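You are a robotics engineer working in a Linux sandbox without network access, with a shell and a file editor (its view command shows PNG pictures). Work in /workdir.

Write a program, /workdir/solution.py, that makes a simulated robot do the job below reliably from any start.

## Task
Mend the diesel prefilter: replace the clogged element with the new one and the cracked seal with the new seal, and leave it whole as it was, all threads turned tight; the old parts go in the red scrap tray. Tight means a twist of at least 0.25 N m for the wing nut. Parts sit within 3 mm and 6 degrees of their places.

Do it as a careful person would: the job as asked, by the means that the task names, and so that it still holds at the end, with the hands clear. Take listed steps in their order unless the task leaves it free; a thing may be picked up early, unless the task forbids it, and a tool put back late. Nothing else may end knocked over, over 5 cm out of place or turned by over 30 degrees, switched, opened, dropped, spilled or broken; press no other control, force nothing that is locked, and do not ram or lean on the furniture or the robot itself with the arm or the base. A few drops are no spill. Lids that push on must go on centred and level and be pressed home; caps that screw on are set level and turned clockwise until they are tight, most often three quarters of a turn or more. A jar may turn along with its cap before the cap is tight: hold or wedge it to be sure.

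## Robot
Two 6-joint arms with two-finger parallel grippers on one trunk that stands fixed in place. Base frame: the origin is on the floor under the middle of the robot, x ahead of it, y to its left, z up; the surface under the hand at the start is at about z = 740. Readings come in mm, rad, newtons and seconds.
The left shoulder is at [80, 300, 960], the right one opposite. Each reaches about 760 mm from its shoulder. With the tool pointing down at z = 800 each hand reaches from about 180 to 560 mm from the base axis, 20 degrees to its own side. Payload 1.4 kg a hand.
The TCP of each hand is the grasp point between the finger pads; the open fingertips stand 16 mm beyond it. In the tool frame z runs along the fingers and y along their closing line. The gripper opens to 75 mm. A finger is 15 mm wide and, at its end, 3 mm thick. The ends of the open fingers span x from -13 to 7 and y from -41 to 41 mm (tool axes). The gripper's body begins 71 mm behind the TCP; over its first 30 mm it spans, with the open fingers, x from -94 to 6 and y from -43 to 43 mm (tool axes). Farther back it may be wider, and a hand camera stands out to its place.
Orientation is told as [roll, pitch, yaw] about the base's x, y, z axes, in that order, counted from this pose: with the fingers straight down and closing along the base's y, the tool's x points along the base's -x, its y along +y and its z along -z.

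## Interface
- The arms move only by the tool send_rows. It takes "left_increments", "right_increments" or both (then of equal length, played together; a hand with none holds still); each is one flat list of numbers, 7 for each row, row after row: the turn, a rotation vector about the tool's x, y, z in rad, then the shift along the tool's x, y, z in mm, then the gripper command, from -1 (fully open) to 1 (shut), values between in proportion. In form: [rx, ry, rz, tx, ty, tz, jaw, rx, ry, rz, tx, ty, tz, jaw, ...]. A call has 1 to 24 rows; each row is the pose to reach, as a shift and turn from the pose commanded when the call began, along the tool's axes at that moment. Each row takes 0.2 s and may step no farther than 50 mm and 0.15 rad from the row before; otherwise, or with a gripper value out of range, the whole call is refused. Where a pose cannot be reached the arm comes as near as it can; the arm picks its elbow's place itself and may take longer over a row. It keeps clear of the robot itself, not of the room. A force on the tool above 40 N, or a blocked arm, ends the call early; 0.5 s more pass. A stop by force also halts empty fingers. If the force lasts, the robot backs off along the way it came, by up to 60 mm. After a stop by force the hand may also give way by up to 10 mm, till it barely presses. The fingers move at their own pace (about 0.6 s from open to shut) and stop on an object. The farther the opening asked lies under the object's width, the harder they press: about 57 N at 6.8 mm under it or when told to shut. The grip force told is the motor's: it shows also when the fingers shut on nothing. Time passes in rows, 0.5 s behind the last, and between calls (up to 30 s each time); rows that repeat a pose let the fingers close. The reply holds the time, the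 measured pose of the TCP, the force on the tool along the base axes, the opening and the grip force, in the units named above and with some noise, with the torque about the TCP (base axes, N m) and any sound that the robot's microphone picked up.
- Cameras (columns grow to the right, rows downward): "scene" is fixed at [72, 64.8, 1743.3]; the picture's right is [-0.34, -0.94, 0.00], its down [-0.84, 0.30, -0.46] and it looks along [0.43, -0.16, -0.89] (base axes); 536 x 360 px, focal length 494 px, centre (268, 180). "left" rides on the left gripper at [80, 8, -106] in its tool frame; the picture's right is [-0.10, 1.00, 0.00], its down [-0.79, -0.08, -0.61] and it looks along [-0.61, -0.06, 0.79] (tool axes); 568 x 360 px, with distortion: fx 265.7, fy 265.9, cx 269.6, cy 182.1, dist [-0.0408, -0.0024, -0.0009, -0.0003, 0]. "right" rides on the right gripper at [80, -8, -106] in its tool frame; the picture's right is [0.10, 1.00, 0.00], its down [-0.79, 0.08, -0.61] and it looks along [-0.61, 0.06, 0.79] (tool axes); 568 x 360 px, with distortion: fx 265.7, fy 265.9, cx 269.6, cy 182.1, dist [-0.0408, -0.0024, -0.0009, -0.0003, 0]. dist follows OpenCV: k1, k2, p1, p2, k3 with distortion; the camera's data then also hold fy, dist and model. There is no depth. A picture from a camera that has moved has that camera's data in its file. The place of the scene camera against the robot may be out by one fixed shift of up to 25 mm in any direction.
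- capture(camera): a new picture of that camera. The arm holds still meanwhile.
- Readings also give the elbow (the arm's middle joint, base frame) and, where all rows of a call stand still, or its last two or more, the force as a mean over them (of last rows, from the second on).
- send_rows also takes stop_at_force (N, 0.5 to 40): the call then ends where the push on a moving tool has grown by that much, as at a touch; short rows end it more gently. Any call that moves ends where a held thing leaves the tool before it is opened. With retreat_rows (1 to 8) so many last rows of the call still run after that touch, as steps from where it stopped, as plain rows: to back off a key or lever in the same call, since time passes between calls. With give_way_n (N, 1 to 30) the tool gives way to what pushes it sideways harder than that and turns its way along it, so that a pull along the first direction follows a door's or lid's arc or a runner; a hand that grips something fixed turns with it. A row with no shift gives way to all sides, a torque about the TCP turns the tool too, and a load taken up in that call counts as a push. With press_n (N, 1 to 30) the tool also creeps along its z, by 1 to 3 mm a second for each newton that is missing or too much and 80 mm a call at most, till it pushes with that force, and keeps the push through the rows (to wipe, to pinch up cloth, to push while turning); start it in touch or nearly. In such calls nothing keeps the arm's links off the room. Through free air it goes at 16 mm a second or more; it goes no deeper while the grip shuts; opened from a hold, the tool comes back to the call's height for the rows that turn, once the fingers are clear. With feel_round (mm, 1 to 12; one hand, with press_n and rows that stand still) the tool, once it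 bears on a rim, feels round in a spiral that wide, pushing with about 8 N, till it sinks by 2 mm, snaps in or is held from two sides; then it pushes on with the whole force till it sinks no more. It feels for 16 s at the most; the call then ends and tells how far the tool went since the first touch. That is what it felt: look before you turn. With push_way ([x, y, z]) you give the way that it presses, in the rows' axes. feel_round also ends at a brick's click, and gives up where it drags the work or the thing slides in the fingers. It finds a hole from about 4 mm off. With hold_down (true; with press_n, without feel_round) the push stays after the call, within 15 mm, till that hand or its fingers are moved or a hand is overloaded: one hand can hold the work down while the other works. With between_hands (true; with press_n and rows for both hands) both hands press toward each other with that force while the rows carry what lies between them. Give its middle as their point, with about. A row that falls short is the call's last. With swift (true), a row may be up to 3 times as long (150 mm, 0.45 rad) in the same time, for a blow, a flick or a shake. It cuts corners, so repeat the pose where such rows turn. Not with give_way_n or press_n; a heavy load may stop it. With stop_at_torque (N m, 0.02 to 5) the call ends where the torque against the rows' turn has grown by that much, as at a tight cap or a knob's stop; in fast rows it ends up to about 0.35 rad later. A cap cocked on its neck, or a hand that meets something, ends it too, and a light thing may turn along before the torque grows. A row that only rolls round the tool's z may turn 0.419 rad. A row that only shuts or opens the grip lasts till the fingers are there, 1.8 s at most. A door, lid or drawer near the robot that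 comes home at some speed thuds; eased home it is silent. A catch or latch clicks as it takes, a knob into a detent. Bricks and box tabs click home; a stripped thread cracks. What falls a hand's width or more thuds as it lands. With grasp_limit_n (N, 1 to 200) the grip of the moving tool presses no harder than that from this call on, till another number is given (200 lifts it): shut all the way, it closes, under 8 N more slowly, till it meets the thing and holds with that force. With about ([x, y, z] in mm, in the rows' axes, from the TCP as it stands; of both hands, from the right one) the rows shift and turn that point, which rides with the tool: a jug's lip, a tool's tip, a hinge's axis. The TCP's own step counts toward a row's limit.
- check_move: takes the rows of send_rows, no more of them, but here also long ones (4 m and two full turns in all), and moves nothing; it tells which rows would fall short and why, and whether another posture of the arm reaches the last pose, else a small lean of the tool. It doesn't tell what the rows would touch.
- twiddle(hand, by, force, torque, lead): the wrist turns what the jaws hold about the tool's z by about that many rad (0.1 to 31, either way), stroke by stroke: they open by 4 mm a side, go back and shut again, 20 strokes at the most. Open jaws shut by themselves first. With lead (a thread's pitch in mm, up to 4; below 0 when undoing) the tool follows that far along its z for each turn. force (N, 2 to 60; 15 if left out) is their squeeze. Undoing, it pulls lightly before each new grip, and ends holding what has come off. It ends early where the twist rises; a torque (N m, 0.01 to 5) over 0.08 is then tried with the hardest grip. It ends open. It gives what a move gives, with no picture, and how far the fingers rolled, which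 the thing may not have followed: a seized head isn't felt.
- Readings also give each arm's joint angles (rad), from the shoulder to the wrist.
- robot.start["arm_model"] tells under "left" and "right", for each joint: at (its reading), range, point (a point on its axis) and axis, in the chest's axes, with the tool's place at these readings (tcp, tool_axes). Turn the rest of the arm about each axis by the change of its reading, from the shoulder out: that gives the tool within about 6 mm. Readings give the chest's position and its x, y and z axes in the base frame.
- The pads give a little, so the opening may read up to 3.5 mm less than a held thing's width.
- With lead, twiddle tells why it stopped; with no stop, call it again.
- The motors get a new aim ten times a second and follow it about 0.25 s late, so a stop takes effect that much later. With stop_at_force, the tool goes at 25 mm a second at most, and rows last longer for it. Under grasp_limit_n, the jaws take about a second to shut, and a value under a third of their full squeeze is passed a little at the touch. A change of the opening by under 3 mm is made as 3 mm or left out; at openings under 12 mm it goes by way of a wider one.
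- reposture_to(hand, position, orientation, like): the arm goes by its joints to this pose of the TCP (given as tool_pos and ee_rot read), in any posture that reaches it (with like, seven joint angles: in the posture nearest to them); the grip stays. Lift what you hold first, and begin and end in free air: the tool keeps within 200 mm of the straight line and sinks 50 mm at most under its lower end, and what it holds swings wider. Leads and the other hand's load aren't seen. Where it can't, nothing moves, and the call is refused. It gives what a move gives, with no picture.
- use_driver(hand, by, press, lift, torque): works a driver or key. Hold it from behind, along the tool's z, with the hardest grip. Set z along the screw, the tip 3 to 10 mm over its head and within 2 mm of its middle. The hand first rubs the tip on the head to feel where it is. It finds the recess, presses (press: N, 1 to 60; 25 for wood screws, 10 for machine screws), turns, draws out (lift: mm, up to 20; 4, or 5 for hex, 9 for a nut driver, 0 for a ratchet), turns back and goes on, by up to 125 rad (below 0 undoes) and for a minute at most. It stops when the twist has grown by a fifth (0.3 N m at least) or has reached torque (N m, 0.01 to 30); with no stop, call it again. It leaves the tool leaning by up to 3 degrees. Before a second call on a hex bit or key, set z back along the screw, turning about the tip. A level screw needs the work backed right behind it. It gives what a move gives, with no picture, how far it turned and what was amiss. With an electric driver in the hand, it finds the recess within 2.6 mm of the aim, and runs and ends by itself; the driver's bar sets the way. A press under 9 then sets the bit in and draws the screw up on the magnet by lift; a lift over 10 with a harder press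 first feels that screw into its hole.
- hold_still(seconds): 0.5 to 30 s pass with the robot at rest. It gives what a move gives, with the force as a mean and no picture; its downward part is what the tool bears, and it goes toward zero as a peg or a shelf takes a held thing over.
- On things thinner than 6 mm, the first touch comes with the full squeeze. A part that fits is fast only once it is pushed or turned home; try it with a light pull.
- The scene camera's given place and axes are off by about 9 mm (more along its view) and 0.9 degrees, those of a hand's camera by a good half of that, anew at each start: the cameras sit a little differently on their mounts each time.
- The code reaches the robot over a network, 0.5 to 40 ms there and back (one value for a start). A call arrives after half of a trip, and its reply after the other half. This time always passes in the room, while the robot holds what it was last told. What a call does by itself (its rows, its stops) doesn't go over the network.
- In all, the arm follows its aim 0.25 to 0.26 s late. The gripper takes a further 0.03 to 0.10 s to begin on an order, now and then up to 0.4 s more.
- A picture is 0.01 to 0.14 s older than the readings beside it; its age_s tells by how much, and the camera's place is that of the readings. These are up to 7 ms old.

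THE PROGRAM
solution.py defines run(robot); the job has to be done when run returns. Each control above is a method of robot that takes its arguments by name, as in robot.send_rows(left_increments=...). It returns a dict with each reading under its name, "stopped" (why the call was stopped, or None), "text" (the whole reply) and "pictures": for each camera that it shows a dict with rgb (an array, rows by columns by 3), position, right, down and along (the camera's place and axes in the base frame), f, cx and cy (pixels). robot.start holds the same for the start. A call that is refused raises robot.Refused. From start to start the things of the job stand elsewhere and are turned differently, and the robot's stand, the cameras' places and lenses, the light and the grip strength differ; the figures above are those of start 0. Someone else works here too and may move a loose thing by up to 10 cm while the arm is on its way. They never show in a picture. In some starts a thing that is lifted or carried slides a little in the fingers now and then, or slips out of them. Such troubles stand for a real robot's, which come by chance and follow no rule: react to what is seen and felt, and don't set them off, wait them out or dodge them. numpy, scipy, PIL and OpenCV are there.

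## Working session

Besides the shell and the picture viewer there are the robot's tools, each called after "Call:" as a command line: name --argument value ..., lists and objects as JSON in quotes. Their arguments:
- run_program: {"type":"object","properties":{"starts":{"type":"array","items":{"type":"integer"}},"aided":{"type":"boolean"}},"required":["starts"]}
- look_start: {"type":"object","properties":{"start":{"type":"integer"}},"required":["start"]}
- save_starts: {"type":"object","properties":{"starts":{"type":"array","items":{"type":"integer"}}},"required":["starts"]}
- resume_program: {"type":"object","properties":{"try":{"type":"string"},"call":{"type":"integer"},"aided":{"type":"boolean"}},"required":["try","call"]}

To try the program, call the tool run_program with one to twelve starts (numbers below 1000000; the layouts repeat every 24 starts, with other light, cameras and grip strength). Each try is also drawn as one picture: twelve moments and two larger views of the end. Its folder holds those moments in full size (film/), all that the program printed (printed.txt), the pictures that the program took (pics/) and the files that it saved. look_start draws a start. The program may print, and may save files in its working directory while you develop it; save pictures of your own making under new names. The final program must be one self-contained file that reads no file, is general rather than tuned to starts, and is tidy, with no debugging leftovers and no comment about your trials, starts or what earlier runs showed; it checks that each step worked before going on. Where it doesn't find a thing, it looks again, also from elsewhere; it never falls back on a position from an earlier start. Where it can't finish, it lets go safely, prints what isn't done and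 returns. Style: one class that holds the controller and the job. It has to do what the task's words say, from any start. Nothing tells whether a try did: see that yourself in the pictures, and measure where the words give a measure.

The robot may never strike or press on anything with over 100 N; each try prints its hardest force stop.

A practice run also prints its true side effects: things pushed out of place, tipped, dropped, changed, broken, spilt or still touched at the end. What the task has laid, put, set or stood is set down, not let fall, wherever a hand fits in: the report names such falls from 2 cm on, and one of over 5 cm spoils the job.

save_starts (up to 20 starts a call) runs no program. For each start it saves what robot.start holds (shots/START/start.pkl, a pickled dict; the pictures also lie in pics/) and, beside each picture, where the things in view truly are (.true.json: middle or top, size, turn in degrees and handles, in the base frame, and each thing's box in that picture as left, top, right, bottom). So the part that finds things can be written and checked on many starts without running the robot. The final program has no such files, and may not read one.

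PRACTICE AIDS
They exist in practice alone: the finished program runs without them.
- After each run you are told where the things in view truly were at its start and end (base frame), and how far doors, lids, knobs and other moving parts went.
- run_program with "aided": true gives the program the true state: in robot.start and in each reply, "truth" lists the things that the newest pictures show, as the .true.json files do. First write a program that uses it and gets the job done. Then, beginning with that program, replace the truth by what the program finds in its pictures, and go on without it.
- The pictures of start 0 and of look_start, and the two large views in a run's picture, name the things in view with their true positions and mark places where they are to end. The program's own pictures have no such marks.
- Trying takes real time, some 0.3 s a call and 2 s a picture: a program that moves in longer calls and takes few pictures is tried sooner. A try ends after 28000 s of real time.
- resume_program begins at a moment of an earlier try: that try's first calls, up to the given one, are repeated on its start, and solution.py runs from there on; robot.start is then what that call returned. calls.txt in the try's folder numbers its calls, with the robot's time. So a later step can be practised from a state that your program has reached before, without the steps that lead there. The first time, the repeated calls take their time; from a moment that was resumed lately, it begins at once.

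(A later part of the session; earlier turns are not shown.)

```bash
cd /workdir && time dev/dryall 1; cat dev/rec.py
```

```text
0 642s 306 bowl:r0/4 coll:r0/3 olde:r0/7 olds:r0/7 news:r4/3 newe:r0/4 coll:r0/2 bowl:r0/2 nut:r0/2
1 654s 308 bowl:r0/5 coll:r0/4 olde:l0/7 olds:r0/6 news:r4/3 newe:r0/4 coll:r0/2 bowl:r0/2 nut:r0/2
2 637s 302 bowl:l0/5 coll:l0/4 olde:l0/6 olds:l4/6 news:l4/2 newe:l0/4 coll:l0/2 bowl:l0/3 nut:l0/3
3 646s 310 bowl:r0/5 coll:r0/4 olde:r0/6 olds:l0/6 news:r4/3 newe:r0/4 coll:r0/2 bowl:r0/2 nut:r0/2
4 612s 300 bowl:r0/4 coll:r0/3 olde:r0/6 olds:r0/6 news:r4/3 newe:r0/3 coll:r0/2 bowl:r0/2 nut:r0/2
5 659s 308 bowl:r0/4 coll:r0/3 olde:r0/7 olds:l4/6 news:r0/4 newe:r0/3 coll:r0/2 bowl:r0/2 nut:r0/2
6 649s 306 bowl:r0/4 coll:r0/4 olde:r0/5 olds:r0/6 news:l4/5 newe:r0/3 coll:r0/2 bowl:r0/2 nut:r0/2
7 639s 305 bowl:r0/4 coll:r0/3 olde:r0/6 olds:r0/6 news:r0/4 newe:r0/4 coll:r0/2 bowl:r0/2 nut:r0/2
8 645s 308 bowl:r0/5 coll:r0/4 olde:l0/8 olds:r0/7 news:l2/5 newe:r0/4 coll:r0/2 bowl:r0/3 nut:r3/6
9 656s 309 bowl:r0/5 coll:r0/4 olde:l4/12 olds:r0/7 news:r0/4 newe:r0/4 coll:r0/2 bowl:r0/3 nut:r1/4
10 638s 304 bowl:r0/4 coll:r0/5 olde:r0/5 olds:r0/6 news:r4/3 newe:r0/4 coll:r0/2 bowl:r0/2 nut:r0/2
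11 645s 309 bowl:r0/5 coll:r0/4 olde:r4/11 olds:r0/7 news:r4/2 newe:r0/5 coll:r0/2 bowl:r0/3 nut:r0/2
12 616s 299 bowl:r0/4 coll:r0/4 olde:r0/6 olds:r0/6 news:r0/2 newe:r0/4 coll:r0/2 bowl:r0/2 nut:r0/2
13 625s 305 bowl:l0/9 coll:l0/5 olde:l0/6 olds:l0/6 news:l0/2 newe:l0/4 coll:l0/2 bowl:l0/3 nut:l0/2
14 644s 305 bowl:l0/7 coll:l0/4 olde:l0/6 olds:l4/6 news:r4/3 newe:l0/5 coll:l0/2 bowl:l0/4 nut:l0/3
15 628s 303 bowl:l0/9 coll:l0/5 olde:l0/6 olds:l0/6 news:l4/2 newe:l0/4 coll:l0/2 bowl:l0/2 nut:l0/4
16 635s 307 bowl:r0/5 coll:r0/4 olde:r0/6 olds:l0/5 news:r0/3 newe:r0/4 coll:r0/2 bowl:r0/2 nut:r1/4
17 636s 303 bowl:l0/5 coll:l0/4 olde:l0/6 olds:l4/6 news:l4/3 newe:r4/10 coll:l0/3 bowl:l0/3 nut:l1/7
18 663s 311 bowl:r0/5 coll:r0/4 olde:r0/6 olds:l0/6 news:r1/6 newe:r0/4 coll:r0/2 bowl:r0/2 nut:r0/3
19 634s 304 bowl:r0/4 coll:r0/4 olde:r0/5 olds:r0/6 news:r0/4 newe:r0/3 coll:r0/2 bowl:r0/2 nut:r0/2
20 632s 302 bowl:l0/6 coll:l0/5 olde:l0/5 olds:l4/6 news:l4/2 newe:l0/5 coll:l0/2 bowl:l0/2 nut:l1/4
21 649s 308 bowl:r0/5 coll:r0/4 olde:l4/12 olds:r0/7 news:r4/3 newe:r0/5 coll:r0/2 bowl:r0/3 nut:r0/3
22 639s 305 bowl:l0/9 coll:l0/5 olde:l0/6 olds:l0/6 news:r6/6 newe:l0/4 coll:l0/2 bowl:l0/2 nut:l1/5
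23 665s 311 bowl:r0/4 coll:r0/4 olde:l0/7 olds:r0/6 news:r0/4 newe:r0/4 coll:r0/2 bowl:r0/2 nut:r0/2

# ---- development only
import pickle, time, copy, traceback, os
np.set_printoptions(precision=2, suppress=True, linewidth=170)
import copyreg; copyreg.pickle(Grip, lambda g: (SimpleNamespace, (), dict(vars(g))))
class Rec:
    def __init__(s, robot):
        s.r = robot; s.start = robot.start; s.Refused = robot.Refused; s.log = [('start', {}, robot.start)]; s.n = 0; s.truth = {}; s.job = None; s.states = {}
        s.take(robot.start)
    def take(s, o):
        for t in o.get('truth') or []: s.truth[t['name']] = t
    def __getattr__(s, name):
        def f(**k):
            if s.job is not None: s.states[s.n] = snapshot(s.job)
            o = getattr(s.r, name)(**k); s.n += 1; s.log.append((name, k, o)); s.take(o); return o
        return f
    def save(s):
        s.states[s.n] = snapshot(s.job)
        pickle.dump(dict(log=s.log, states=s.states, n=s.n), open('log.pkl', 'wb'))
def snapshot(job):
    d = {k: copy.copy(v) for k, v in vars(job).items() if k not in ('robot', 'reading', 'arms', 'random')}
    d['arms'] = [SimpleNamespace(**{k: copy.copy(v) if isinstance(v, (list, dict)) else v for k, v in vars(a).items()}) for a in job.arms]
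    d.pop('_f', 0)
    d['reading'] = job.reading; d['random'] = copy.deepcopy(job.random)
    return d
def restore(state, robot, cls=None):
    job = object.__new__(cls or PrefilterMender); vars(job).update(copy.deepcopy(state)); job.robot = robot
    for v in getattr(job, 'surveys', []): v.arm = job.arms[HANDS.index(v.arm.name)]
    return job
def begin(robot, run=None, call=None, cls=None):
    rec = Rec(robot)
    if run:
        D = pickle.load(open(f'/workdir/runs/{run}/log.pkl', 'rb')); job = restore(D['states'][call], rec, cls); rec.n = call
        for c in D['log'][:len(D['log']) - (D['n'] - call)]: rec.take(c[2])
    else: job = (cls or PrefilterMender)(rec)
    rec.job = job
    return job
def show(job, arm, tag=''):
    l = job.reading; h = arm.name; T = job.tool(arm); rel = T[:3, 3] - (job.things['head'][:3, 3] if 'head' in job.things else 0)
    extra = [x for x in l['text'].split('\n') if not x.startswith(('left_', 'right_', 'chest', 'left joints', 'right joints', 'clock', 'stopped', 'stops so'))]
    lag = job.goal_tool(arm)[:3, 3] - T[:3, 3]
    print(job.robot.n, tag, f"t={l['clock']}", 'rel', rel.round(1), 'lag', lag.round(1), 'hd %.0f' % np.degrees(wrap(bearing(T[:3, 1]) - np.pi / 2)), 'F', l[h + '_force'], 'Tz', l[h + '_wrist_torque'][2], 'open', l[h + '_opening'], l[h + '_finger_force'], (l['stopped'] or '')[:110], extra or '')
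def tr(job, *names):
    for n in names:
        t = job.robot.truth.get(n)
        if t: print('     ', n, t['centre'], 'yaw', t['yaw'], 'tilt', t['tilt'], t['foot_top_z'], t['size'])
real	3m41.447s
user	7m7.614s
sys	0m5.551s
```

```bash
cd /workdir && dev/mk full.py
```

```text
(no output)
```

Call:
run_program --starts '[148,152,153,156,157,158,159,160,161,162,163,164]' --aided true

```text
start 148: the program ran to its end; ended at 908 s after 541 calls; force stops 0; side effects: none; picture: runs/047_start148/film.png
truly, at the start (base frame, mm): new seal middle [246.0, -221.0, 755.0], turned -63.0 degrees; new element middle [356.0, -201.0, 770.0], turned -28.0 degrees; element collar middle [400.0, -100.0, 872.0], turned -90.0 degrees; filter bowl middle [400.0, -100.0, 842.0], turned -90.0 degrees; wing nut middle [400.0, -100.0, 899.0], turned -90.0 degrees; clogged element middle [400.0, -100.0, 833.0], turned -90.0 degrees; cracked seal middle [400.0, -100.0, 793.0], turned -90.0 degrees; scrap top [400.0, 170.0, 744.0], turned -90.0 degrees; red scrap tray middle [400.0, 170.0, 755.0], turned -90.0 degrees; seal rest middle [246.0, -221.0, 746.0], turned -63.0 degrees; leaflet middle [689.0, 24.0, 873.0], turned -98.0 degrees
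truly, at the end (base frame, mm): new seal middle [400.0, -100.0, 793.0], turned 143.0 degrees; new element middle [400.0, -100.0, 833.0], turned -59.0 degrees; element collar middle [400.0, -100.0, 872.0], turned -89.0 degrees; filter bowl middle [399.0, -100.0, 842.0], turned 1.0 degrees; wing nut middle [400.0, -100.0, 900.0], turned 51.0 degrees; clogged element middle [404.0, 123.0, 774.0], turned -61.0 degrees; cracked seal middle [400.0, 196.0, 747.0], turned -85.0 degrees; scrap top [400.0, 170.0, 744.0], turned -90.0 degrees; seal rest middle [246.0, -220.0, 746.0], turned -63.0 degrees; red scrap tray middle [400.0, 170.0, 755.0], turned -90.0 degrees
t=908 Setback: the nut or something near it has moved | The filter is mended.

start 152: the program ran to its end; ended at 906 s after 520 calls; force stops 0; side effects: none; picture: runs/047_start152/film.png
truly, at the start (base frame, mm): new seal middle [288.0, -197.0, 755.0], turned -93.0 degrees; new element middle [544.0, -343.0, 770.0], turned -120.0 degrees; element collar middle [450.0, -50.0, 872.0], turned -90.0 degrees; filter bowl middle [450.0, -50.0, 842.0], turned -90.0 degrees; wing nut middle [450.0, -50.0, 899.0], turned -90.0 degrees; clogged element middle [450.0, -50.0, 833.0], turned -90.0 degrees; cracked seal middle [450.0, -50.0, 793.0], turned -90.0 degrees; scrap top [450.0, 220.0, 744.0], turned -90.0 degrees; red scrap tray middle [450.0, 220.0, 755.0], turned -90.0 degrees; seal rest middle [288.0, -197.0, 746.0], turned -93.0 degrees; leaflet middle [744.0, 29.0, 873.0], turned -100.0 degrees
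truly, at the end (base frame, mm): new seal middle [450.0, -50.0, 793.0], turned -20.0 degrees; new element middle [451.0, -50.0, 833.0], turned 131.0 degrees; element collar middle [450.0, -50.0, 872.0], turned -126.0 degrees; filter bowl middle [450.0, -50.0, 842.0], turned 102.0 degrees; wing nut middle [450.0, -50.0, 900.0], turned 18.0 degrees; clogged element middle [449.0, 265.0, 774.0], turned 160.0 degrees; cracked seal middle [448.0, 196.0, 747.0], turned -18.0 degrees; scrap top [450.0, 220.0, 744.0], turned -90.0 degrees; seal rest middle [286.0, -210.0, 746.0], turned -93.0 degrees; red scrap tray middle [450.0, 220.0, 755.0], turned -90.0 degrees
t=906 Setback: a move was stopped: stopped in row 3 (right hand): the held t | Setback: the fingers did not get hold of the new seal | The filter is mended.

start 153: the program ran to its end; ended at 653 s after 418 calls; force stops 0; side effects: none; picture: runs/047_start153/film.png
truly, at the start (base frame, mm): new seal middle [272.0, -164.0, 755.0], turned -69.0 degrees; new element middle [321.0, -71.0, 770.0], turned 42.0 degrees; element collar middle [450.0, -50.0, 872.0], turned -90.0 degrees; filter bowl middle [450.0, -50.0, 842.0], turned -90.0 degrees; wing nut middle [450.0, -50.0, 899.0], turned -90.0 degrees; clogged element middle [450.0, -50.0, 833.0], turned -90.0 degrees; cracked seal middle [450.0, -50.0, 793.0], turned -90.0 degrees; scrap top [450.0, 220.0, 744.0], turned -90.0 degrees; red scrap tray middle [450.0, 220.0, 755.0], turned -90.0 degrees; seal rest middle [272.0, -164.0, 746.0], turned -69.0 degrees; leaflet middle [698.0, 33.0, 873.0], turned -105.0 degrees
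truly, at the end (base frame, mm): new seal middle [450.0, -50.0, 793.0], turned -151.0 degrees; new element middle [450.0, -50.0, 833.0], turned 58.0 degrees; element collar middle [451.0, -50.0, 872.0], turned -92.0 degrees; filter bowl middle [386.0, -176.0, 786.0], turned 29.0 degrees; wing nut middle [289.0, 36.0, 752.0], turned -33.0 degrees; clogged element middle [450.0, 266.0, 774.0], turned -1.0 degrees; cracked seal middle [451.0, 192.0, 747.0], turned -27.0 degrees; scrap top [450.0, 220.0, 744.0], turned -90.0 degrees; seal rest middle [255.0, -141.0, 746.0], turned -70.0 degrees; red scrap tray middle [450.0, 220.0, 755.0], turned -90.0 degrees; leaflet middle [698.0, 33.0, 873.0], turned -105.0 degrees
t=652 Setback: the fingers did not get hold of the new seal | Setback: the fingers did not get hold of the new seal | Setback: the fingers did not get hold of the new seal | Setback: the bowl or something near it has moved

start 156: the program ran to its end; ended at 988 s after 594 calls; force stops 0; side effects: none; picture: runs/047_start156/film.png
truly, at the start (base frame, mm): new seal middle [456.0, -384.0, 755.0], turned -124.0 degrees; new element middle [504.0, -156.0, 770.0], turned -99.0 degrees; element collar middle [400.0, -150.0, 872.0], turned -90.0 degrees; filter bowl middle [400.0, -150.0, 842.0], turned -90.0 degrees; wing nut middle [400.0, -150.0, 899.0], turned -90.0 degrees; clogged element middle [400.0, -150.0, 833.0], turned -90.0 degrees; cracked seal middle [400.0, -150.0, 793.0], turned -90.0 degrees; scrap top [400.0, 120.0, 744.0], turned -90.0 degrees; seal rest middle [456.0, -384.0, 746.0], turned -124.0 degrees; red scrap tray middle [400.0, 120.0, 755.0], turned -90.0 degrees; leaflet middle [683.0, -221.0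, 873.0], turned -90.0 degrees
truly, at the end (base frame, mm): new seal middle [400.0, -150.0, 793.0], turned -90.0 degrees; new element middle [400.0, -149.0, 833.0], turned 111.0 degrees; element collar middle [400.0, -149.0, 872.0], turned -91.0 degrees; filter bowl middle [400.0, -150.0, 842.0], turned -94.0 degrees; wing nut middle [400.0, -150.0, 900.0], turned 57.0 degrees; clogged element middle [380.0, 123.0, 774.0], turned 73.0 degrees; cracked seal middle [417.0, 169.0, 747.0], turned -21.0 degrees; seal rest middle [456.0, -384.0, 746.0], turned -124.0 degrees; red scrap tray middle [400.0, 120.0, 755.0], turned -90.0 degrees
t=988 The filter is mended.

start 157: the program ran to its end; ended at 841 s after 491 calls; force stops 0; side effects: none; picture: runs/047_start157/film.png
truly, at the start (base frame, mm): new seal middle [286.0, -172.0, 755.0], turned -57.0 degrees; new element middle [225.0, -47.0, 770.0], turned -166.0 degrees; filter bowl middle [400.0, 50.0, 842.0], turned -90.0 degrees; wing nut middle [400.0, 50.0, 899.0], turned -90.0 degrees; clogged element middle [400.0, 50.0, 833.0], turned -90.0 degrees; cracked seal middle [400.0, 50.0, 793.0], turned -90.0 degrees; scrap top [400.0, 320.0, 744.0], turned -90.0 degrees; red scrap tray middle [400.0, 320.0, 755.0], turned -90.0 degrees; seal rest middle [286.0, -172.0, 746.0], turned -57.0 degrees; leaflet middle [597.0, 75.0, 873.0], turned -84.0 degrees
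truly, at the end (base frame, mm): new seal middle [400.0, 50.0, 793.0], turned -24.0 degrees; new element middle [401.0, 50.0, 833.0], turned -122.0 degrees; filter bowl middle [400.0, 49.0, 842.0], turned -93.0 degrees; wing nut middle [400.0, 50.0, 900.0], turned -179.0 degrees; clogged element middle [403.0, 273.0, 774.0], turned 101.0 degrees; cracked seal middle [399.0, 347.0, 747.0], turned -102.0 degrees; scrap top [400.0, 320.0, 744.0], turned -90.0 degrees; red scrap tray middle [400.0, 320.0, 755.0], turned -90.0 degrees; seal rest middle [285.0, -173.0, 746.0], turned -55.0 degrees
t=841 The filter is mended.

start 158: the program ran to its end; ended at 929 s after 541 calls; force stops 0; side effects: none; picture: runs/047_start158/film.png
truly, at the start (base frame, mm): new seal middle [273.0, -70.0, 755.0], turned -122.0 degrees; new element middle [521.0, 61.0, 770.0], turned -180.0 degrees; element collar middle [450.0, 50.0, 872.0], turned -90.0 degrees; filter bowl middle [450.0, 50.0, 842.0], turned -90.0 degrees; wing nut middle [450.0, 50.0, 899.0], turned -90.0 degrees; clogged element middle [450.0, 50.0, 833.0], turned -90.0 degrees; cracked seal middle [450.0, 50.0, 793.0], turned -90.0 degrees; scrap top [450.0, 320.0, 744.0], turned -90.0 degrees; red scrap tray middle [450.0, 320.0, 755.0], turned -90.0 degrees; seal rest middle [273.0, -70.0, 746.0], turned -122.0 degrees; leaflet middle [720.0, 34.0, 873.0], turned -109.0 degrees
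truly, at the end (base frame, mm): new seal middle [450.0, 50.0, 793.0], turned 109.0 degrees; new element middle [450.0, 50.0, 833.0], turned -43.0 degrees; filter bowl middle [451.0, 50.0, 842.0], turned 63.0 degrees; wing nut middle [450.0, 50.0, 900.0], turned -2.0 degrees; clogged element middle [453.0, 367.0, 774.0], turned 167.0 degrees; cracked seal middle [451.0, 296.0, 747.0], turned -59.0 degrees; scrap top [450.0, 320.0, 744.0], turned -90.0 degrees; red scrap tray middle [450.0, 320.0, 755.0], turned -90.0 degrees; seal rest middle [273.0, -70.0, 746.0], turned -122.0 degrees
t=929 The filter is mended.

start 159: the program ran to its end; ended at 931 s after 555 calls; force stops 0; side effects: none; picture: runs/047_start159/film.png
truly, at the start (base frame, mm): new seal middle [350.0, -163.0, 755.0], turned -80.0 degrees; new element middle [306.0, -49.0, 770.0], turned -173.0 degrees; filter bowl middle [400.0, 50.0, 842.0], turned -90.0 degrees; wing nut middle [400.0, 50.0, 899.0], turned -90.0 degrees; clogged element middle [400.0, 50.0, 833.0], turned -90.0 degrees; cracked seal middle [400.0, 50.0, 793.0], turned -90.0 degrees; scrap top [400.0, 320.0, 744.0], turned -90.0 degrees; red scrap tray middle [400.0, 320.0, 755.0], turned -90.0 degrees; seal rest middle [350.0, -163.0, 746.0], turned -80.0 degrees; leaflet middle [673.0, 10.0, 873.0], turned -86.0 degrees
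truly, at the end (base frame, mm): new seal middle [400.0, 50.0, 793.0], turned -55.0 degrees; new element middle [399.0, 50.0, 833.0], turned -51.0 degrees; filter bowl middle [400.0, 50.0, 842.0], turned 137.0 degrees; wing nut middle [400.0, 50.0, 900.0], turned 136.0 degrees; clogged element middle [400.0, 273.0, 774.0], turned -73.0 degrees; cracked seal middle [398.0, 348.0, 747.0], turned -93.0 degrees; scrap top [400.0, 320.0, 744.0], turned -90.0 degrees; red scrap tray middle [400.0, 320.0, 755.0], turned -90.0 degrees; seal rest middle [350.0, -163.0, 746.0], turned -80.0 degrees
t=931 The filter is mended.

start 160: the program ran to its end; ended at 970 s after 619 calls; force stops 0; side effects: none; picture: runs/047_start160/film.png
truly, at the start (base frame, mm): new seal middle [362.0, -267.0, 755.0], turned -73.0 degrees; new element middle [391.0, -376.0, 770.0], turned 51.0 degrees; element collar middle [400.0, -100.0, 872.0], turned -90.0 degrees; filter bowl middle [400.0, -100.0, 842.0], turned -90.0 degrees; wing nut middle [400.0, -100.0, 899.0], turned -90.0 degrees; clogged element middle [400.0, -100.0, 833.0], turned -90.0 degrees; cracked seal middle [400.0, -100.0, 793.0], turned -90.0 degrees; scrap top [400.0, 170.0, 744.0], turned -90.0 degrees; seal rest middle [362.0, -267.0, 746.0], turned -73.0 degrees; red scrap tray middle [400.0, 170.0, 755.0], turned -90.0 degrees; leaflet middle [626.0, 26.0, 873.0], turned -86.0 degrees
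truly, at the end (base frame, mm): new seal middle [400.0, -100.0, 793.0], turned -72.0 degrees; new element middle [399.0, -100.0, 833.0], turned -106.0 degrees; element collar middle [400.0, -101.0, 872.0], turned -121.0 degrees; filter bowl middle [400.0, -100.0, 842.0], turned 81.0 degrees; wing nut middle [400.0, -100.0, 900.0], turned -165.0 degrees; clogged element middle [402.0, 122.0, 774.0], turned 150.0 degrees; cracked seal middle [400.0, 196.0, 747.0], turned -89.0 degrees; scrap top [400.0, 170.0, 744.0], turned -90.0 degrees; seal rest middle [362.0, -267.0, 746.0], turned -73.0 degrees; red scrap tray middle [400.0, 170.0, 755.0], turned -90.0 degrees
t=970 Setback: the bowl does not go over the stud | Setback: the bowl does not go over the stud | The filter is mended.

start 161: the program ran to its end; ended at 481 s after 287 calls; force stops 0; side effects: none; picture: runs/047_start161/film.png
truly, at the start (base frame, mm): new seal middle [458.0, -102.0, 755.0], turned -60.0 degrees; new element middle [476.0, -238.0, 770.0], turned 29.0 degrees; filter bowl middle [450.0, 50.0, 842.0], turned -90.0 degrees; wing nut middle [450.0, 50.0, 899.0], turned -90.0 degrees; clogged element middle [450.0, 50.0, 833.0], turned -90.0 degrees; cracked seal middle [450.0, 50.0, 793.0], turned -90.0 degrees; scrap top [450.0, 320.0, 744.0], turned -90.0 degrees; red scrap tray middle [450.0, 320.0, 755.0], turned -90.0 degrees; seal rest middle [458.0, -102.0, 746.0], turned -60.0 degrees; leaflet middle [672.0, 172.0, 873.0], turned -94.0 degrees
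truly, at the end (base frame, mm): new seal middle [458.0, -102.0, 755.0], turned -60.0 degrees; new element middle [476.0, -238.0, 770.0], turned 29.0 degrees; element collar middle [450.0, 50.0, 872.0], turned -90.0 degrees; filter bowl middle [264.0, -148.0, 768.0], turned 141.0 degrees; wing nut middle [306.0, 132.0, 752.0], turned -58.0 degrees; clogged element middle [450.0, 50.0, 833.0], turned -90.0 degrees; cracked seal middle [450.0, 50.0, 793.0], turned -90.0 degrees; scrap top [450.0, 320.0, 744.0], turned -90.0 degrees; seal rest middle [458.0, -102.0, 746.0], turned -60.0 degrees; red scrap tray middle [450.0, 320.0, 755.0], turned -90.0 degrees
t=481 Setback: the bowl has slipped out of the fingers | Setback: the bowl is nowhere to be seen | Setback: the bowl is nowhere to be seen | Setback: the bowl is nowhere to be seen

start 162: the program ran to its end; ended at 851 s after 497 calls; force stops 0; side effects: none; picture: runs/047_start162/film.png
truly, at the start (base frame, mm): new seal middle [325.0, -272.0, 755.0], turned -82.0 degrees; new element middle [485.0, -180.0, 770.0], turned -84.0 degrees; element collar middle [400.0, -100.0, 872.0], turned -90.0 degrees; filter bowl middle [400.0, -100.0, 842.0], turned -90.0 degrees; wing nut middle [400.0, -100.0, 899.0], turned -90.0 degrees; clogged element middle [400.0, -100.0, 833.0], turned -90.0 degrees; cracked seal middle [400.0, -100.0, 793.0], turned -90.0 degrees; scrap top [400.0, 170.0, 744.0], turned -90.0 degrees; seal rest middle [325.0, -272.0, 746.0], turned -82.0 degrees; red scrap tray middle [400.0, 170.0, 755.0], turned -90.0 degrees; leaflet middle [688.0, 8.0, 873.0], turned -93.0 degrees
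truly, at the end (base frame, mm): new seal middle [400.0, -100.0, 793.0], turned -138.0 degrees; new element middle [400.0, -100.0, 833.0], turned -84.0 degrees; element collar middle [400.0, -100.0, 872.0], turned -76.0 degrees; filter bowl middle [400.0, -100.0, 842.0], turned -105.0 degrees; wing nut middle [400.0, -100.0, 900.0], turned -156.0 degrees; clogged element middle [402.0, 126.0, 774.0], turned -76.0 degrees; cracked seal middle [401.0, 196.0, 747.0], turned -85.0 degrees; scrap top [400.0, 170.0, 744.0], turned -90.0 degrees; seal rest middle [326.0, -271.0, 746.0], turned -81.0 degrees; red scrap tray middle [400.0, 170.0, 755.0], turned -90.0 degrees
t=851 The filter is mended.

start 163: the program ran to its end; ended at 852 s after 492 calls; force stops 0; side effects: none; picture: runs/047_start163/film.png
truly, at the start (base frame, mm): new seal middle [260.0, -319.0, 755.0], turned -128.0 degrees; new element middle [434.0, -241.0, 770.0], turned -156.0 degrees; filter bowl middle [350.0, -100.0, 842.0], turned -90.0 degrees; wing nut middle [350.0, -100.0, 899.0], turned -90.0 degrees; clogged element middle [350.0, -100.0, 833.0], turned -90.0 degrees; cracked seal middle [350.0, -100.0, 793.0], turned -90.0 degrees; scrap top [350.0, 170.0, 744.0], turned -90.0 degrees; red scrap tray middle [350.0, 170.0, 755.0], turned -90.0 degrees; seal rest middle [260.0, -319.0, 746.0], turned -128.0 degrees; leaflet middle [625.0, -68.0, 873.0], turned -76.0 degrees
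truly, at the end (base frame, mm): new seal middle [350.0, -100.0, 793.0], turned -159.0 degrees; new element middle [350.0, -100.0, 833.0], turned 68.0 degrees; filter bowl middle [349.0, -100.0, 842.0], turned 46.0 degrees; wing nut middle [350.0, -100.0, 900.0], turned 27.0 degrees; clogged element middle [349.0, 123.0, 774.0], turned -58.0 degrees; cracked seal middle [351.0, 197.0, 747.0], turned -105.0 degrees; scrap top [350.0, 170.0, 744.0], turned -90.0 degrees; seal rest middle [259.0, -318.0, 746.0], turned -129.0 degrees; red scrap tray middle [350.0, 170.0, 755.0], turned -90.0 degrees
t=852 The filter is mended.

start 164: the program ran to its end; ended at 863 s after 498 calls; force stops 0; side effects: none; picture: runs/047_start164/film.png
truly, at the start (base frame, mm): new seal middle [401.0, -141.0, 755.0], turned -78.0 degrees; new element middle [482.0, -78.0, 770.0], turned 61.0 degrees; filter bowl middle [400.0, 50.0, 842.0], turned -90.0 degrees; wing nut middle [400.0, 50.0, 899.0], turned -90.0 degrees; clogged element middle [400.0, 50.0, 833.0], turned -90.0 degrees; cracked seal middle [400.0, 50.0, 793.0], turned -90.0 degrees; scrap top [400.0, 320.0, 744.0], turned -90.0 degrees; red scrap tray middle [400.0, 320.0, 755.0], turned -90.0 degrees; seal rest middle [401.0, -141.0, 746.0], turned -78.0 degrees; leaflet middle [677.0, 72.0, 873.0], turned -94.0 degrees
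truly, at the end (base frame, mm): new seal middle [400.0, 50.0, 793.0], turned -67.0 degrees; new element middle [400.0, 50.0, 833.0], turned -60.0 degrees; filter bowl middle [401.0, 50.0, 842.0], turned -91.0 degrees; wing nut middle [400.0, 50.0, 900.0], turned 145.0 degrees; clogged element middle [399.0, 367.0, 774.0], turned -61.0 degrees; cracked seal middle [400.0, 294.0, 747.0], turned -9.0 degrees; scrap top [400.0, 320.0, 744.0], turned -90.0 degrees; red scrap tray middle [400.0, 320.0, 755.0], turned -90.0 degrees; seal rest middle [400.0, -141.0, 746.0], turned -78.0 degrees
t=863 The filter is mended.
```

```bash
cd /workdir && dev/tb 047 1 200 14
```

```text
## 047_start148
376 t586 load bowl [0.53 0.90 54] change 1.2 1 open 54.0 at [ -1.4  -0.8 178.7] lean 1 err [-1.4  1.2  0.2] tilt 1
380 t589 settle FAILED [ 1.44 -0.18  2.01]
409 t630 load bowl [0.44 0.79 48] change 0.9 0 open 54.5 at [ -0.8  -0.1 177. ] lean 1 err [ 0.2 -0.1  4. ] tilt 0
413 t633 settle FAILED [-0.06 -0.26  1.42]
421 t639 load bowl [0.40 0.82 50] change 0.6 0 open 54.5 at [  0.9  -2.  127.1] lean 1 err [-0.1  0.   2.6] tilt 1
425 t642 settle FAILED [-0.16  0.95  0.75]
440 t662 measure nut False [-0.16 0.28 17] at [  20.7 -187.1   12.4] lean 0 err [-81.3 -34.1   0.9] tilt 0 yawerr -3
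Setback: the nut or something near it has moved
## 047_start152
89 t154 onstud nut True [0.77 0.72 49] at [ -0.    0.5 165.3] lean 0 err [-0.   0.5 -0.2] tilt 0 yawerr 1
105 t187 !! stopped in row 3 (right hand): the held thing left the tool; the commanded pose  @ persist/unscrew/swing
266 t439 measure new seal True [0.91 0.90 77] at [-160.6 -148.6   13.8] lean 0 err [ 1.4 -1.6 -1.2] tilt 0
271 t443 settle FAILED [ 4.69 -2.89  8.53]
Setback: the fingers did not get hold of the new seal
## 047_start153
254 t417 spot old seal False 
260 t423 settle FAILED [1.53 1.73 6.5 ]
Setback: the fingers did not get hold of the new seal
270 t436 measure new seal True [0.93 0.95 82] at [-182.3  -95.8   15.7] lean 0 err [-1.3  0.2  0.7] tilt 0
277 t442 settle FAILED [1.46 1.14 6.19]
Setback: the fingers did not get hold of the new seal
287 t455 measure new seal True [0.93 0.95 84] at [-191.2  -79.4   15.9] lean 0 err [-1.2  0.6  0.9] tilt 0
294 t461 settle FAILED [-0.74  0.17  6.23]
Setback: the fingers did not get hold of the new seal
304 t476 measure new seal True [0.78 0.78 57] at [-204.   -67.6   11.1] lean 14 err [-1.   0.4  0.6] tilt 15
310 t481 settle FAILED [0.38 0.09 4.14]
398 t628 load collar [0.02 0.91 41] change 0.7 1 open 22.6 at [ -0.6  -0.1 182.8] lean 1 err [-0.6 -0.1  0.8] tilt 1
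403 t632 settle FAILED [-0.93 -0.54  2.5 ]
418 t652 measure bowl False [0.30 0.12 9] at [  -1.4 -202.7   45.9] lean 1 err [ 62.6 -76.7  -0.1] tilt 0
## 047_start156
322 t519 load new element [0.49 0.81 54] change 1.2 1 open 39.3 at [  0.6  -0.1 203.1] lean 1 err [-0.4 -0.1 -0.4] tilt 1
327 t525 settle FAILED [0.63 0.31 1.13]
424 t650 load bowl [0.61 0.84 51] change 0.4 0 open 54.7 at [ -0.7  -0.9 174.2] lean 0 err [ 0.3 -0.9  1.2] tilt 1
428 t653 settle FAILED [ 0.   -0.54 -1.51]
521 t875 onstud nut True [0.63 0.92 58] at [ -0.3   0.1 160.5] lean 0 err [-0.3  0.1  1. ] tilt 0 yawerr 0
526 t889 !! stopped in row 22 (right hand): the held thing left the tool; the commanded pose @ screw_on/tighten/swing
549 t917 onstud nut True [0.91 0.86 57] at [ -0.1  -0.2 160.6] lean 0 err [-0.1 -0.2  1.1] tilt 0 yawerr 1
554 t932 !! stopped in row 18 (right hand): the held thing left the tool; the commanded pose @ screw_on/tighten/swing
## 047_start157
264 t419 load new seal [0.59 0.95 52] change 0.2 1 open 8.0 at [-1.  -1.  77.2] lean 0 err [-1.   1.   1.7] tilt 1
271 t424 settle FAILED [ 0.32 -2.04  2.99]
373 t583 load bowl [0.56 0.97 56] change 1.2 1 open 54.5 at [ -0.8   2.4 177.6] lean 1 err [-0.8  0.4 -0.9] tilt 1
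377 t587 settle FAILED [-2.02  0.86  2.75]
381 t590 load bowl [0.40 0.95 55] change 0.4 0 open 54.5 at [  1.5   0.8 128.4] lean 0 err [-0.5 -0.2 -1.1] tilt 0
385 t593 settle FAILED [ 1.22 -0.38  2.9 ]
## 047_start158
366 t596 load new element [0.42 0.92 56] change 1.1 1 open 38.3 at [  0.3   2.1 204.6] lean 1 err [-0.7 -0.9 -1.9] tilt 1
371 t601 settle FAILED [-0.37 -1.23  0.44]
429 t681 load bowl [0.35 0.74 43] change 0.9 1 open 54.0 at [  0.8  -0.7 128.2] lean 1 err [-1.2 -0.7 -0.3] tilt 1
433 t684 settle FAILED [ 0.55 -0.71  2.43]
## 047_start159
404 t627 load bowl [0.61 0.90 53] change 1.9 2 open 54.3 at [ -0.3  -1.3 177.5] lean 1 err [-0.3  1.7 -0.5] tilt 0
408 t630 settle FAILED [0.71 0.01 2.59]
439 t680 load bowl [0.43 0.86 51] change 1.1 1 open 54.7 at [ -0.8  -0.8 177.2] lean 1 err [-3.8 -1.8 -1.3] tilt 4
443 t683 settle FAILED [-0.34 -0.21 -0.25]
447 t686 load bowl [0.47 0.93 57] change 2.0 1 open 54.3 at [  2.2   0.8 178.8] lean 1 err [ 0.2 -0.2 -1.2] tilt 0
451 t689 settle FAILED [ 0.93 -0.59  1.05]
## 047_start160
256 t427 load new seal [0.71 0.97 56] change 0.2 0 open 8.0 at [-0.1  0.6 76.1] lean 0 err [-0.1  0.6  1.1] tilt 0
260 t430 settle FAILED [-0.72 -0.68  1.49]
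376 t600 load bowl [0.07 0.17 10] change 0.0 0 open 55.3 at [  2.5   0.6 141.1] lean 1 err [-0.5  0.6 21.6] tilt 1
380 t604 settle FAILED [ 2.1  -0.23 14.14]
384 t607 load bowl [0.14 0.10 6] change 0.0 0 open 55.3 at [  7.3  -2.5 138.8] lean 2 err [ 4.3 -1.5 19.8] tilt 8
388 t610 settle FAILED [ 5.48 -1.66 12.7 ]
392 t614 load bowl [0.13 0.12 7] change 0.0 0 open 55.3 at [  6.4  -2.5 139.1] lean 3 err [ 4.4 -1.5 20.1] tilt 8
396 t617 settle FAILED [ 6.96 -2.5  12.93]
400 t621 load bowl [0.15 0.05 3] change 0.0 0 open 55.3 at [  7.2  -2.7 139. ] lean 2 err [ 4.2 -1.7 20. ] tilt 8
404 t624 settle FAILED [ 4.33 -0.98 12.3 ]
408 t627 load bowl [0.17 0.12 7] change 0.0 0 open 55.3 at [  7.2  -2.9 139.1] lean 4 err [ 4.2 -1.9 20.1] tilt 8
412 t630 settle FAILED [ 8.57 -4.23 12.88]
416 t634 load bowl [0.19 0.10 6] change 0.0 0 open 55.3 at [  7.1  -2.6 138.6] lean 2 err [ 4.1 -1.6 19.6] tilt 8
420 t637 settle FAILED [ 3.31 -1.02 12.14]
## 047_start161
124 t220 picked 54.2
127 t230 !! stopped in row 1 (left hand): the held thing left the tool; the commanded pose i @ bring_over/look_round/jaws
Setback: the bowl has slipped out of the fingers
176 t320 spot bowl False 
Setback: the bowl is nowhere to be seen
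233 t413 spot bowl False 
Setback: the bowl is nowhere to be seen
287 t481 spot bowl False 
Setback: the bowl is nowhere to be seen
## 047_start162
211 t342 PICK old seal left grip 0 cost 7.5
220 t354 settle FAILED [-0.66  1.35 -0.05]
282 t450 load new seal [0.66 0.94 50] change 0.2 1 open 6.5 at [ 0.6 -1.5 76.4] lean 1 err [-0.4  0.5 -0.1] tilt 2
286 t454 settle FAILED [ 0.81 -0.02 -0.62]
## 047_start163
212 t353 PICK old seal left grip 0 cost 5.8
221 t367 settle FAILED [0.75 0.35 2.26]
385 t605 load bowl [0.52 0.79 45] change 0.5 0 open 54.2 at [  0.6  -0.6 177.4] lean 0 err [ 0.6 -0.6  0.4] tilt 1
389 t609 settle FAILED [ 0.13 -0.77  1.51]
## 047_start164
264 t422 load new seal [0.75 0.97 57] change 0.6 0 open 7.8 at [ 0.2  1.8 74.1] lean 1 err [ 0.2 -0.2  0.1] tilt 1
271 t428 settle FAILED [1.12 0.51 0.95]
432 t664 onstud nut True [0.79 0.79 54] at [  0.3  -0.1 167.4] lean 0 err [ 0.3 -0.1  0.4] tilt 0 yawerr -1
440 t674 settle FAILED [-1.43  0.91  0.25]
```

```bash
cd /workdir && cat dev/calls.py dev/near.py; sed -n '/STEP fit_new_seal/,/STEP transfer new element/p' runs/047_start153/trace.txt | cut -c1-200 | head -40
```

```text
# calls.py RUN from to [thing]
from lg import *
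R=Run(sys.argv[1]); fc=R.truth(R.n0).get('filter bowl',{}).get('centre')
for n in range(int(sys.argv[2]),int(sys.argv[3])+1):
    name,k,o=R.call(n); j=R.job(n)
    if name=='capture': print(n,'capture'); continue
    h='left' if 'left_increments' in k else 'right'; a=j.arms[HANDS.index(h)]; H=j.things['head'][:3,3]; T=j.tool(a)
    p=j.job if 0 else R.job(n-1).arms[HANDS.index(h)]; r=np.reshape(k[h+'_increments'],(-1,7)); A=p.aim@frame(r[-1,:3],r[-1,3:6])
    t=[x for x in o.get('truth') or [] if len(sys.argv)>4 and x['name']==TN[sys.argv[4]]]
    print(n,h[0],len(r),*[f'{x[:7]}={v}' for x,v in k.items() if 'incr' not in x and x!='push_way'],'tcp',(T[:3,3]-H).round(1),'aim-is',(A-j.read_pose(a))[:3,3].round(1),'F',o[h+'_force'],'op',o[h+'_opening'],(o['stopped'] or '')[:50],*[f"| {np.subtract(x['centre'],[*fc[:2],740])} t{x['tilt']}" for x in t])
# near.py RUN call: nearest balls to each thing
from lg import *
R=Run(sys.argv[1])
for n in map(int,sys.argv[2:]):
    name,k,o=R.call(n); j=R.job(n); h='left' if 'left_increments' in k else 'right'; a=j.arms[HANDS.index(h)]; T=j.tool(a); B=gripper_balls(j.opening(a)); P=carry(T,B[:,:3])
    print(n,h,'x',T[:3,0].round(2),'y',T[:3,1].round(2),'z',T[:3,2].round(2),'tcp',T[:3,3].round(),'joints',a.joints.round(2))
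    for nm,p in j.things.items():
        d=distance(SHAPES[nm],carry(np.linalg.inv(p),P))-np.maximum(B[:,3],0); i=np.argsort(d)[:3]
        if d[i[0]]<25: print('  ',nm,d[i].round(1),B[i,:3].round().tolist())
    print('   bench',(P[:,2]-BENCH).min().round(1))
247 t401 == STEP fit_new_seal
250 t406 measure new seal True [1.00 0.89 85] at [-174.5 -117.9   10.3] lean 0 err [ 3.5 -3.9 -4.7] tilt 0
250 t406 PICK new seal right grip 4 cost 5.1
254 t417 measure new seal True [0.94 0.91 81] at [-178.  -114.1   15.2] lean 0 err [ 0.  -0.1  0.2] tilt 0
254 t417 spot old seal False 
260 t423 settle FAILED [1.53 1.73 6.5 ]
Setback: the fingers did not get hold of the new seal
267 t431 measure new seal True [1.00 1.00 96] at [-181.4  -95.8   16.9] lean 0 err [-0.4  0.2  1.9] tilt 0
267 t431 PICK new seal right grip 4 cost 4.1
270 t436 measure new seal True [0.93 0.95 82] at [-182.3  -95.8   15.7] lean 0 err [-1.3  0.2  0.7] tilt 0
277 t442 settle FAILED [1.46 1.14 6.19]
Setback: the fingers did not get hold of the new seal
284 t451 measure new seal True [1.00 1.00 96] at [-189.7  -78.9   16.2] lean 0 err [0.3 1.1 1.2] tilt 0
284 t451 PICK new seal right grip 4 cost 3.6
287 t455 measure new seal True [0.93 0.95 84] at [-191.2  -79.4   15.9] lean 0 err [-1.2  0.6  0.9] tilt 0
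294 t461 settle FAILED [-0.74  0.17  6.23]
Setback: the fingers did not get hold of the new seal
301 t470 measure new seal True [0.86 0.79 76] at [-204.   -66.5   12.2] lean 14 err [-1.   1.5  1.7] tilt 15
301 t470 PICK new seal right grip 5 cost 6.8
304 t476 measure new seal True [0.78 0.78 57] at [-204.   -67.6   11.1] lean 14 err [-1.   0.4  0.6] tilt 15
310 t481 settle FAILED [0.38 0.09 4.14]
312 t484 picked 7.5
315 t490 load new seal [0.72 0.94 62] change 0.7 3 open 7.5 at [ -2.6   1.7 175.9] lean 2 err [-0.6 -0.3  1.4] tilt 2
319 t494 load new seal [0.59 0.95 53] change 0.2 1 open 7.5 at [-0.6  0.  74.7] lean 1 err [-0.6  0.   1.7] tilt 1
320 t495 let go new seal off [0.3 0.4 0.2] F [-1.3 -2.2  2.6]
326 t504 onstud new seal True [0.93 0.95 72] at [ 0.4  0.1 65.5] lean 2 err [-0.6 -0.9  1.5] tilt 2
341 t536 onstud new seal True [0.59 1.00 32] at [ 0.1 -0.  54. ] lean 2 err [ 0.1 -0.   1. ] tilt 0
358 t568 onstud new seal True [0.74 1.00 43] at [ 0.2 -0.2 54.9] lean 1 err [ 0.2 -0.2  1.9] tilt 0
358 t568 == STEP transfer new element stud
```

```bash
cd /workdir && python dev/calls.py 047_start153 252 263 'new seal'; python dev/near.py 047_start153 257 260 277; python dev/calls.py 047_start152 264 274 'new seal'; python dev/near.py 047_start152 271
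```

```text
252 r 17 tcp [-164.1 -155.2   63.7] aim-is [-1.3  1.  -1. ] F [0.5, 0.1, 2.2] op 16.8  | [-178. -114.   15.] t0
253 r 1 tcp [-164.4 -154.7   64. ] aim-is [-1.   0.5 -1.3] F [-0.2, -1.0, 1.2] op 16.8  | [-178. -114.   15.] t0
254 capture
255 r 2 tcp [-166.4 -158.5   34.8] aim-is [-1.1 -0.5 -1.7] F [-0.1, 0.3, 1.4] op 16.8  | [-178. -114.   15.] t0
256 r 1 tcp [-164.5 -158.6   33.8] aim-is [ 0.6 -1.  -0.6] F [1.0, -0.4, 1.2] op 16.8  | [-178. -114.   15.] t0
257 r 2 tcp [-165.  -150.5   31.4] aim-is [-4.7 -0.1 -9. ] F [-0.1, -1.4, 5.3] op 16.5  | [-178. -113.   15.] t0
258 r 1 tcp [-165.  -150.6   30.5] aim-is [-5.  -0.5 -8.9] F [1.8, -3.4, 10.2] op 16.2  | [-178. -112.   15.] t0
259 r 1 tcp [-165.6 -149.2   30.6] aim-is [-4.4 -1.9 -9.1] F [2.0, -4.3, 10.2] op 16.5  | [-178. -112.   15.] t0
260 r 1 tcp [-165.6 -149.1   30.6] aim-is [-4.4 -1.9 -9. ] F [1.2, -2.5, 9.9] op 16.2  | [-178. -112.   15.] t0
261 r 2 grasp_l=25 tcp [-169.6 -147.6   25.8] aim-is [-0.3 -3.1 -4.2] F [0.1, -0.9, 5.5] op 0.0  | [-180. -101.   15.] t0
262 r 2 tcp [-171.5 -142.7   31.7] aim-is [  1.6  -8.3 -10.4] F [-0.3, -0.3, 1.6] op 16.8  | [-181.  -96.   15.] t0
263 r 1 tcp [-170.1 -150.8   40. ] aim-is [ 3.3 -0.5  6.6] F [-0.1, 0.2, -0.9] op 17.1  | [-181.  -96.   15.] t0
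257 right x [-0.97 -0.24  0.01] y [-0.19  0.77  0.61] z [-0.16  0.59 -0.79] tcp [ 297. -188.  771.] joints [ 0.05  0.55  2.01  0.72 -0.67 -0.21]
   new seal [0.8 1.5 2.3] [[5.0, -8.0, 16.0], [-1.0, -8.0, 16.0], [-6.0, -8.0, 16.0]]
   collar [20.  20.1 20.2] [[-27.0, -58.0, -55.0], [-15.0, -58.0, -55.0], [-4.0, -58.0, -55.0]]
   bench 12.1
260 right x [-0.97 -0.25  0.01] y [-0.19  0.76  0.62] z [-0.16  0.6  -0.79] tcp [ 296. -186.  771.] joints [ 0.05  0.55  2.01  0.71 -0.68 -0.21]
   new seal [-0.2  0.2  1. ] [[5.0, -8.0, 16.0], [-1.0, -8.0, 16.0], [-6.0, -8.0, 16.0]]
   collar [18.7 18.8 18.9] [[-27.0, -58.0, -55.0], [-15.0, -58.0, -55.0], [-4.0, -58.0, -55.0]]
   bench 11.4
277 right x [-0.87 -0.49  0.01] y [-0.39  0.69  0.61] z [-0.31  0.53 -0.79] tcp [ 299. -166.  771.] joints [ 0.18  0.64  1.84  0.89 -0.64 -0.38]
   new seal [0.3 1.2 1.7] [[5.0, -8.0, 16.0], [-1.0, -8.0, 16.0], [-6.0, -8.0, 16.0]]
   bowl [20.8 26.6 28.1] [[-94.0, -58.0, -90.0], [-80.0, -58.0, -90.0], [-94.0, -48.0, -90.0]]
   collar [20.5 24.4 28.5] [[7.0, -58.0, -55.0], [-4.0, -58.0, -55.0], [7.0, -48.0, -55.0]]
   bench 11.4
264 l 18 tcp [-152.2 -129.2   64.7] aim-is [-1.1  1.9 -4.2] F [-0.6, -0.8, 1.4] op 18.0  | [-162. -147.   15.] t0
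265 l 1 tcp [-152.1 -129.2   65. ] aim-is [-1.2  1.9 -4.5] F [0.9, -0.3, -0.3] op 18.0  | [-162. -147.   15.] t0
266 capture
267 l 3 tcp [-152.1 -116.6   33.9] aim-is [-1.8  1.9 -4.2] F [-1.9, -0.4, 2.0] op 18.0  | [-162. -147.   15.] t0
268 l 2 tcp [-147.1 -126.1   31.4] aim-is [ -3.1   0.7 -10.8] F [-2.0, 3.7, 2.9] op 18.0  | [-159. -154.   15.] t0
269 l 1 tcp [-147.6 -127.7   31.1] aim-is [ -6.9   3.6 -13.2] F [2.5, 0.1, 4.2] op 17.9  | [-159. -155.   15.] t0
270 l 1 tcp [-147.9 -127.9   30.9] aim-is [ -7.8   5.5 -14.3] F [1.2, 0.8, 4.6] op 17.8  | [-159. -155.   15.] t0
271 l 1 tcp [-147.9 -127.9   31. ] aim-is [ -7.2   5.2 -13.9] F [1.3, 0.3, 4.6] op 17.8  | [-159. -155.   15.] t0
272 l 2 grasp_l=25 tcp [-152.2 -128.3   25.8] aim-is [-2.7  5.4 -8.6] F [1.8, -2.3, 0.4] op 0.0  | [-162. -162.   15.] t0
273 l 2 tcp [-151.6 -132.8   30.8] aim-is [ -3.1   9.9 -14.1] F [1.3, 0.2, 2.1] op 17.1  | [-163. -165.   15.] t0
274 l 1 tcp [-158.1 -122.    34. ] aim-is [ 4.3 -0.2 10.7] F [0.8, -3.1, -2.9] op 17.1  | [-163. -165.   15.] t0
271 left x [-1.   -0.   -0.01] y [ 0.    0.78 -0.63] z [ 0.01 -0.63 -0.78] tcp [ 326. -183.  771.] joints [-0.93  0.88  1.37  0.29  0.42 -1.06]
   new seal [-1.7 -0.3  0.1] [[-1.0, 9.0, 16.0], [-1.0, 11.0, 16.0], [5.0, 9.0, 16.0]]
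   collar [23.5 23.8 25.6] [[6.0, 20.0, -22.0], [6.0, 23.0, -30.0], [5.0, 17.0, -14.0]]
   bench 11.2
```

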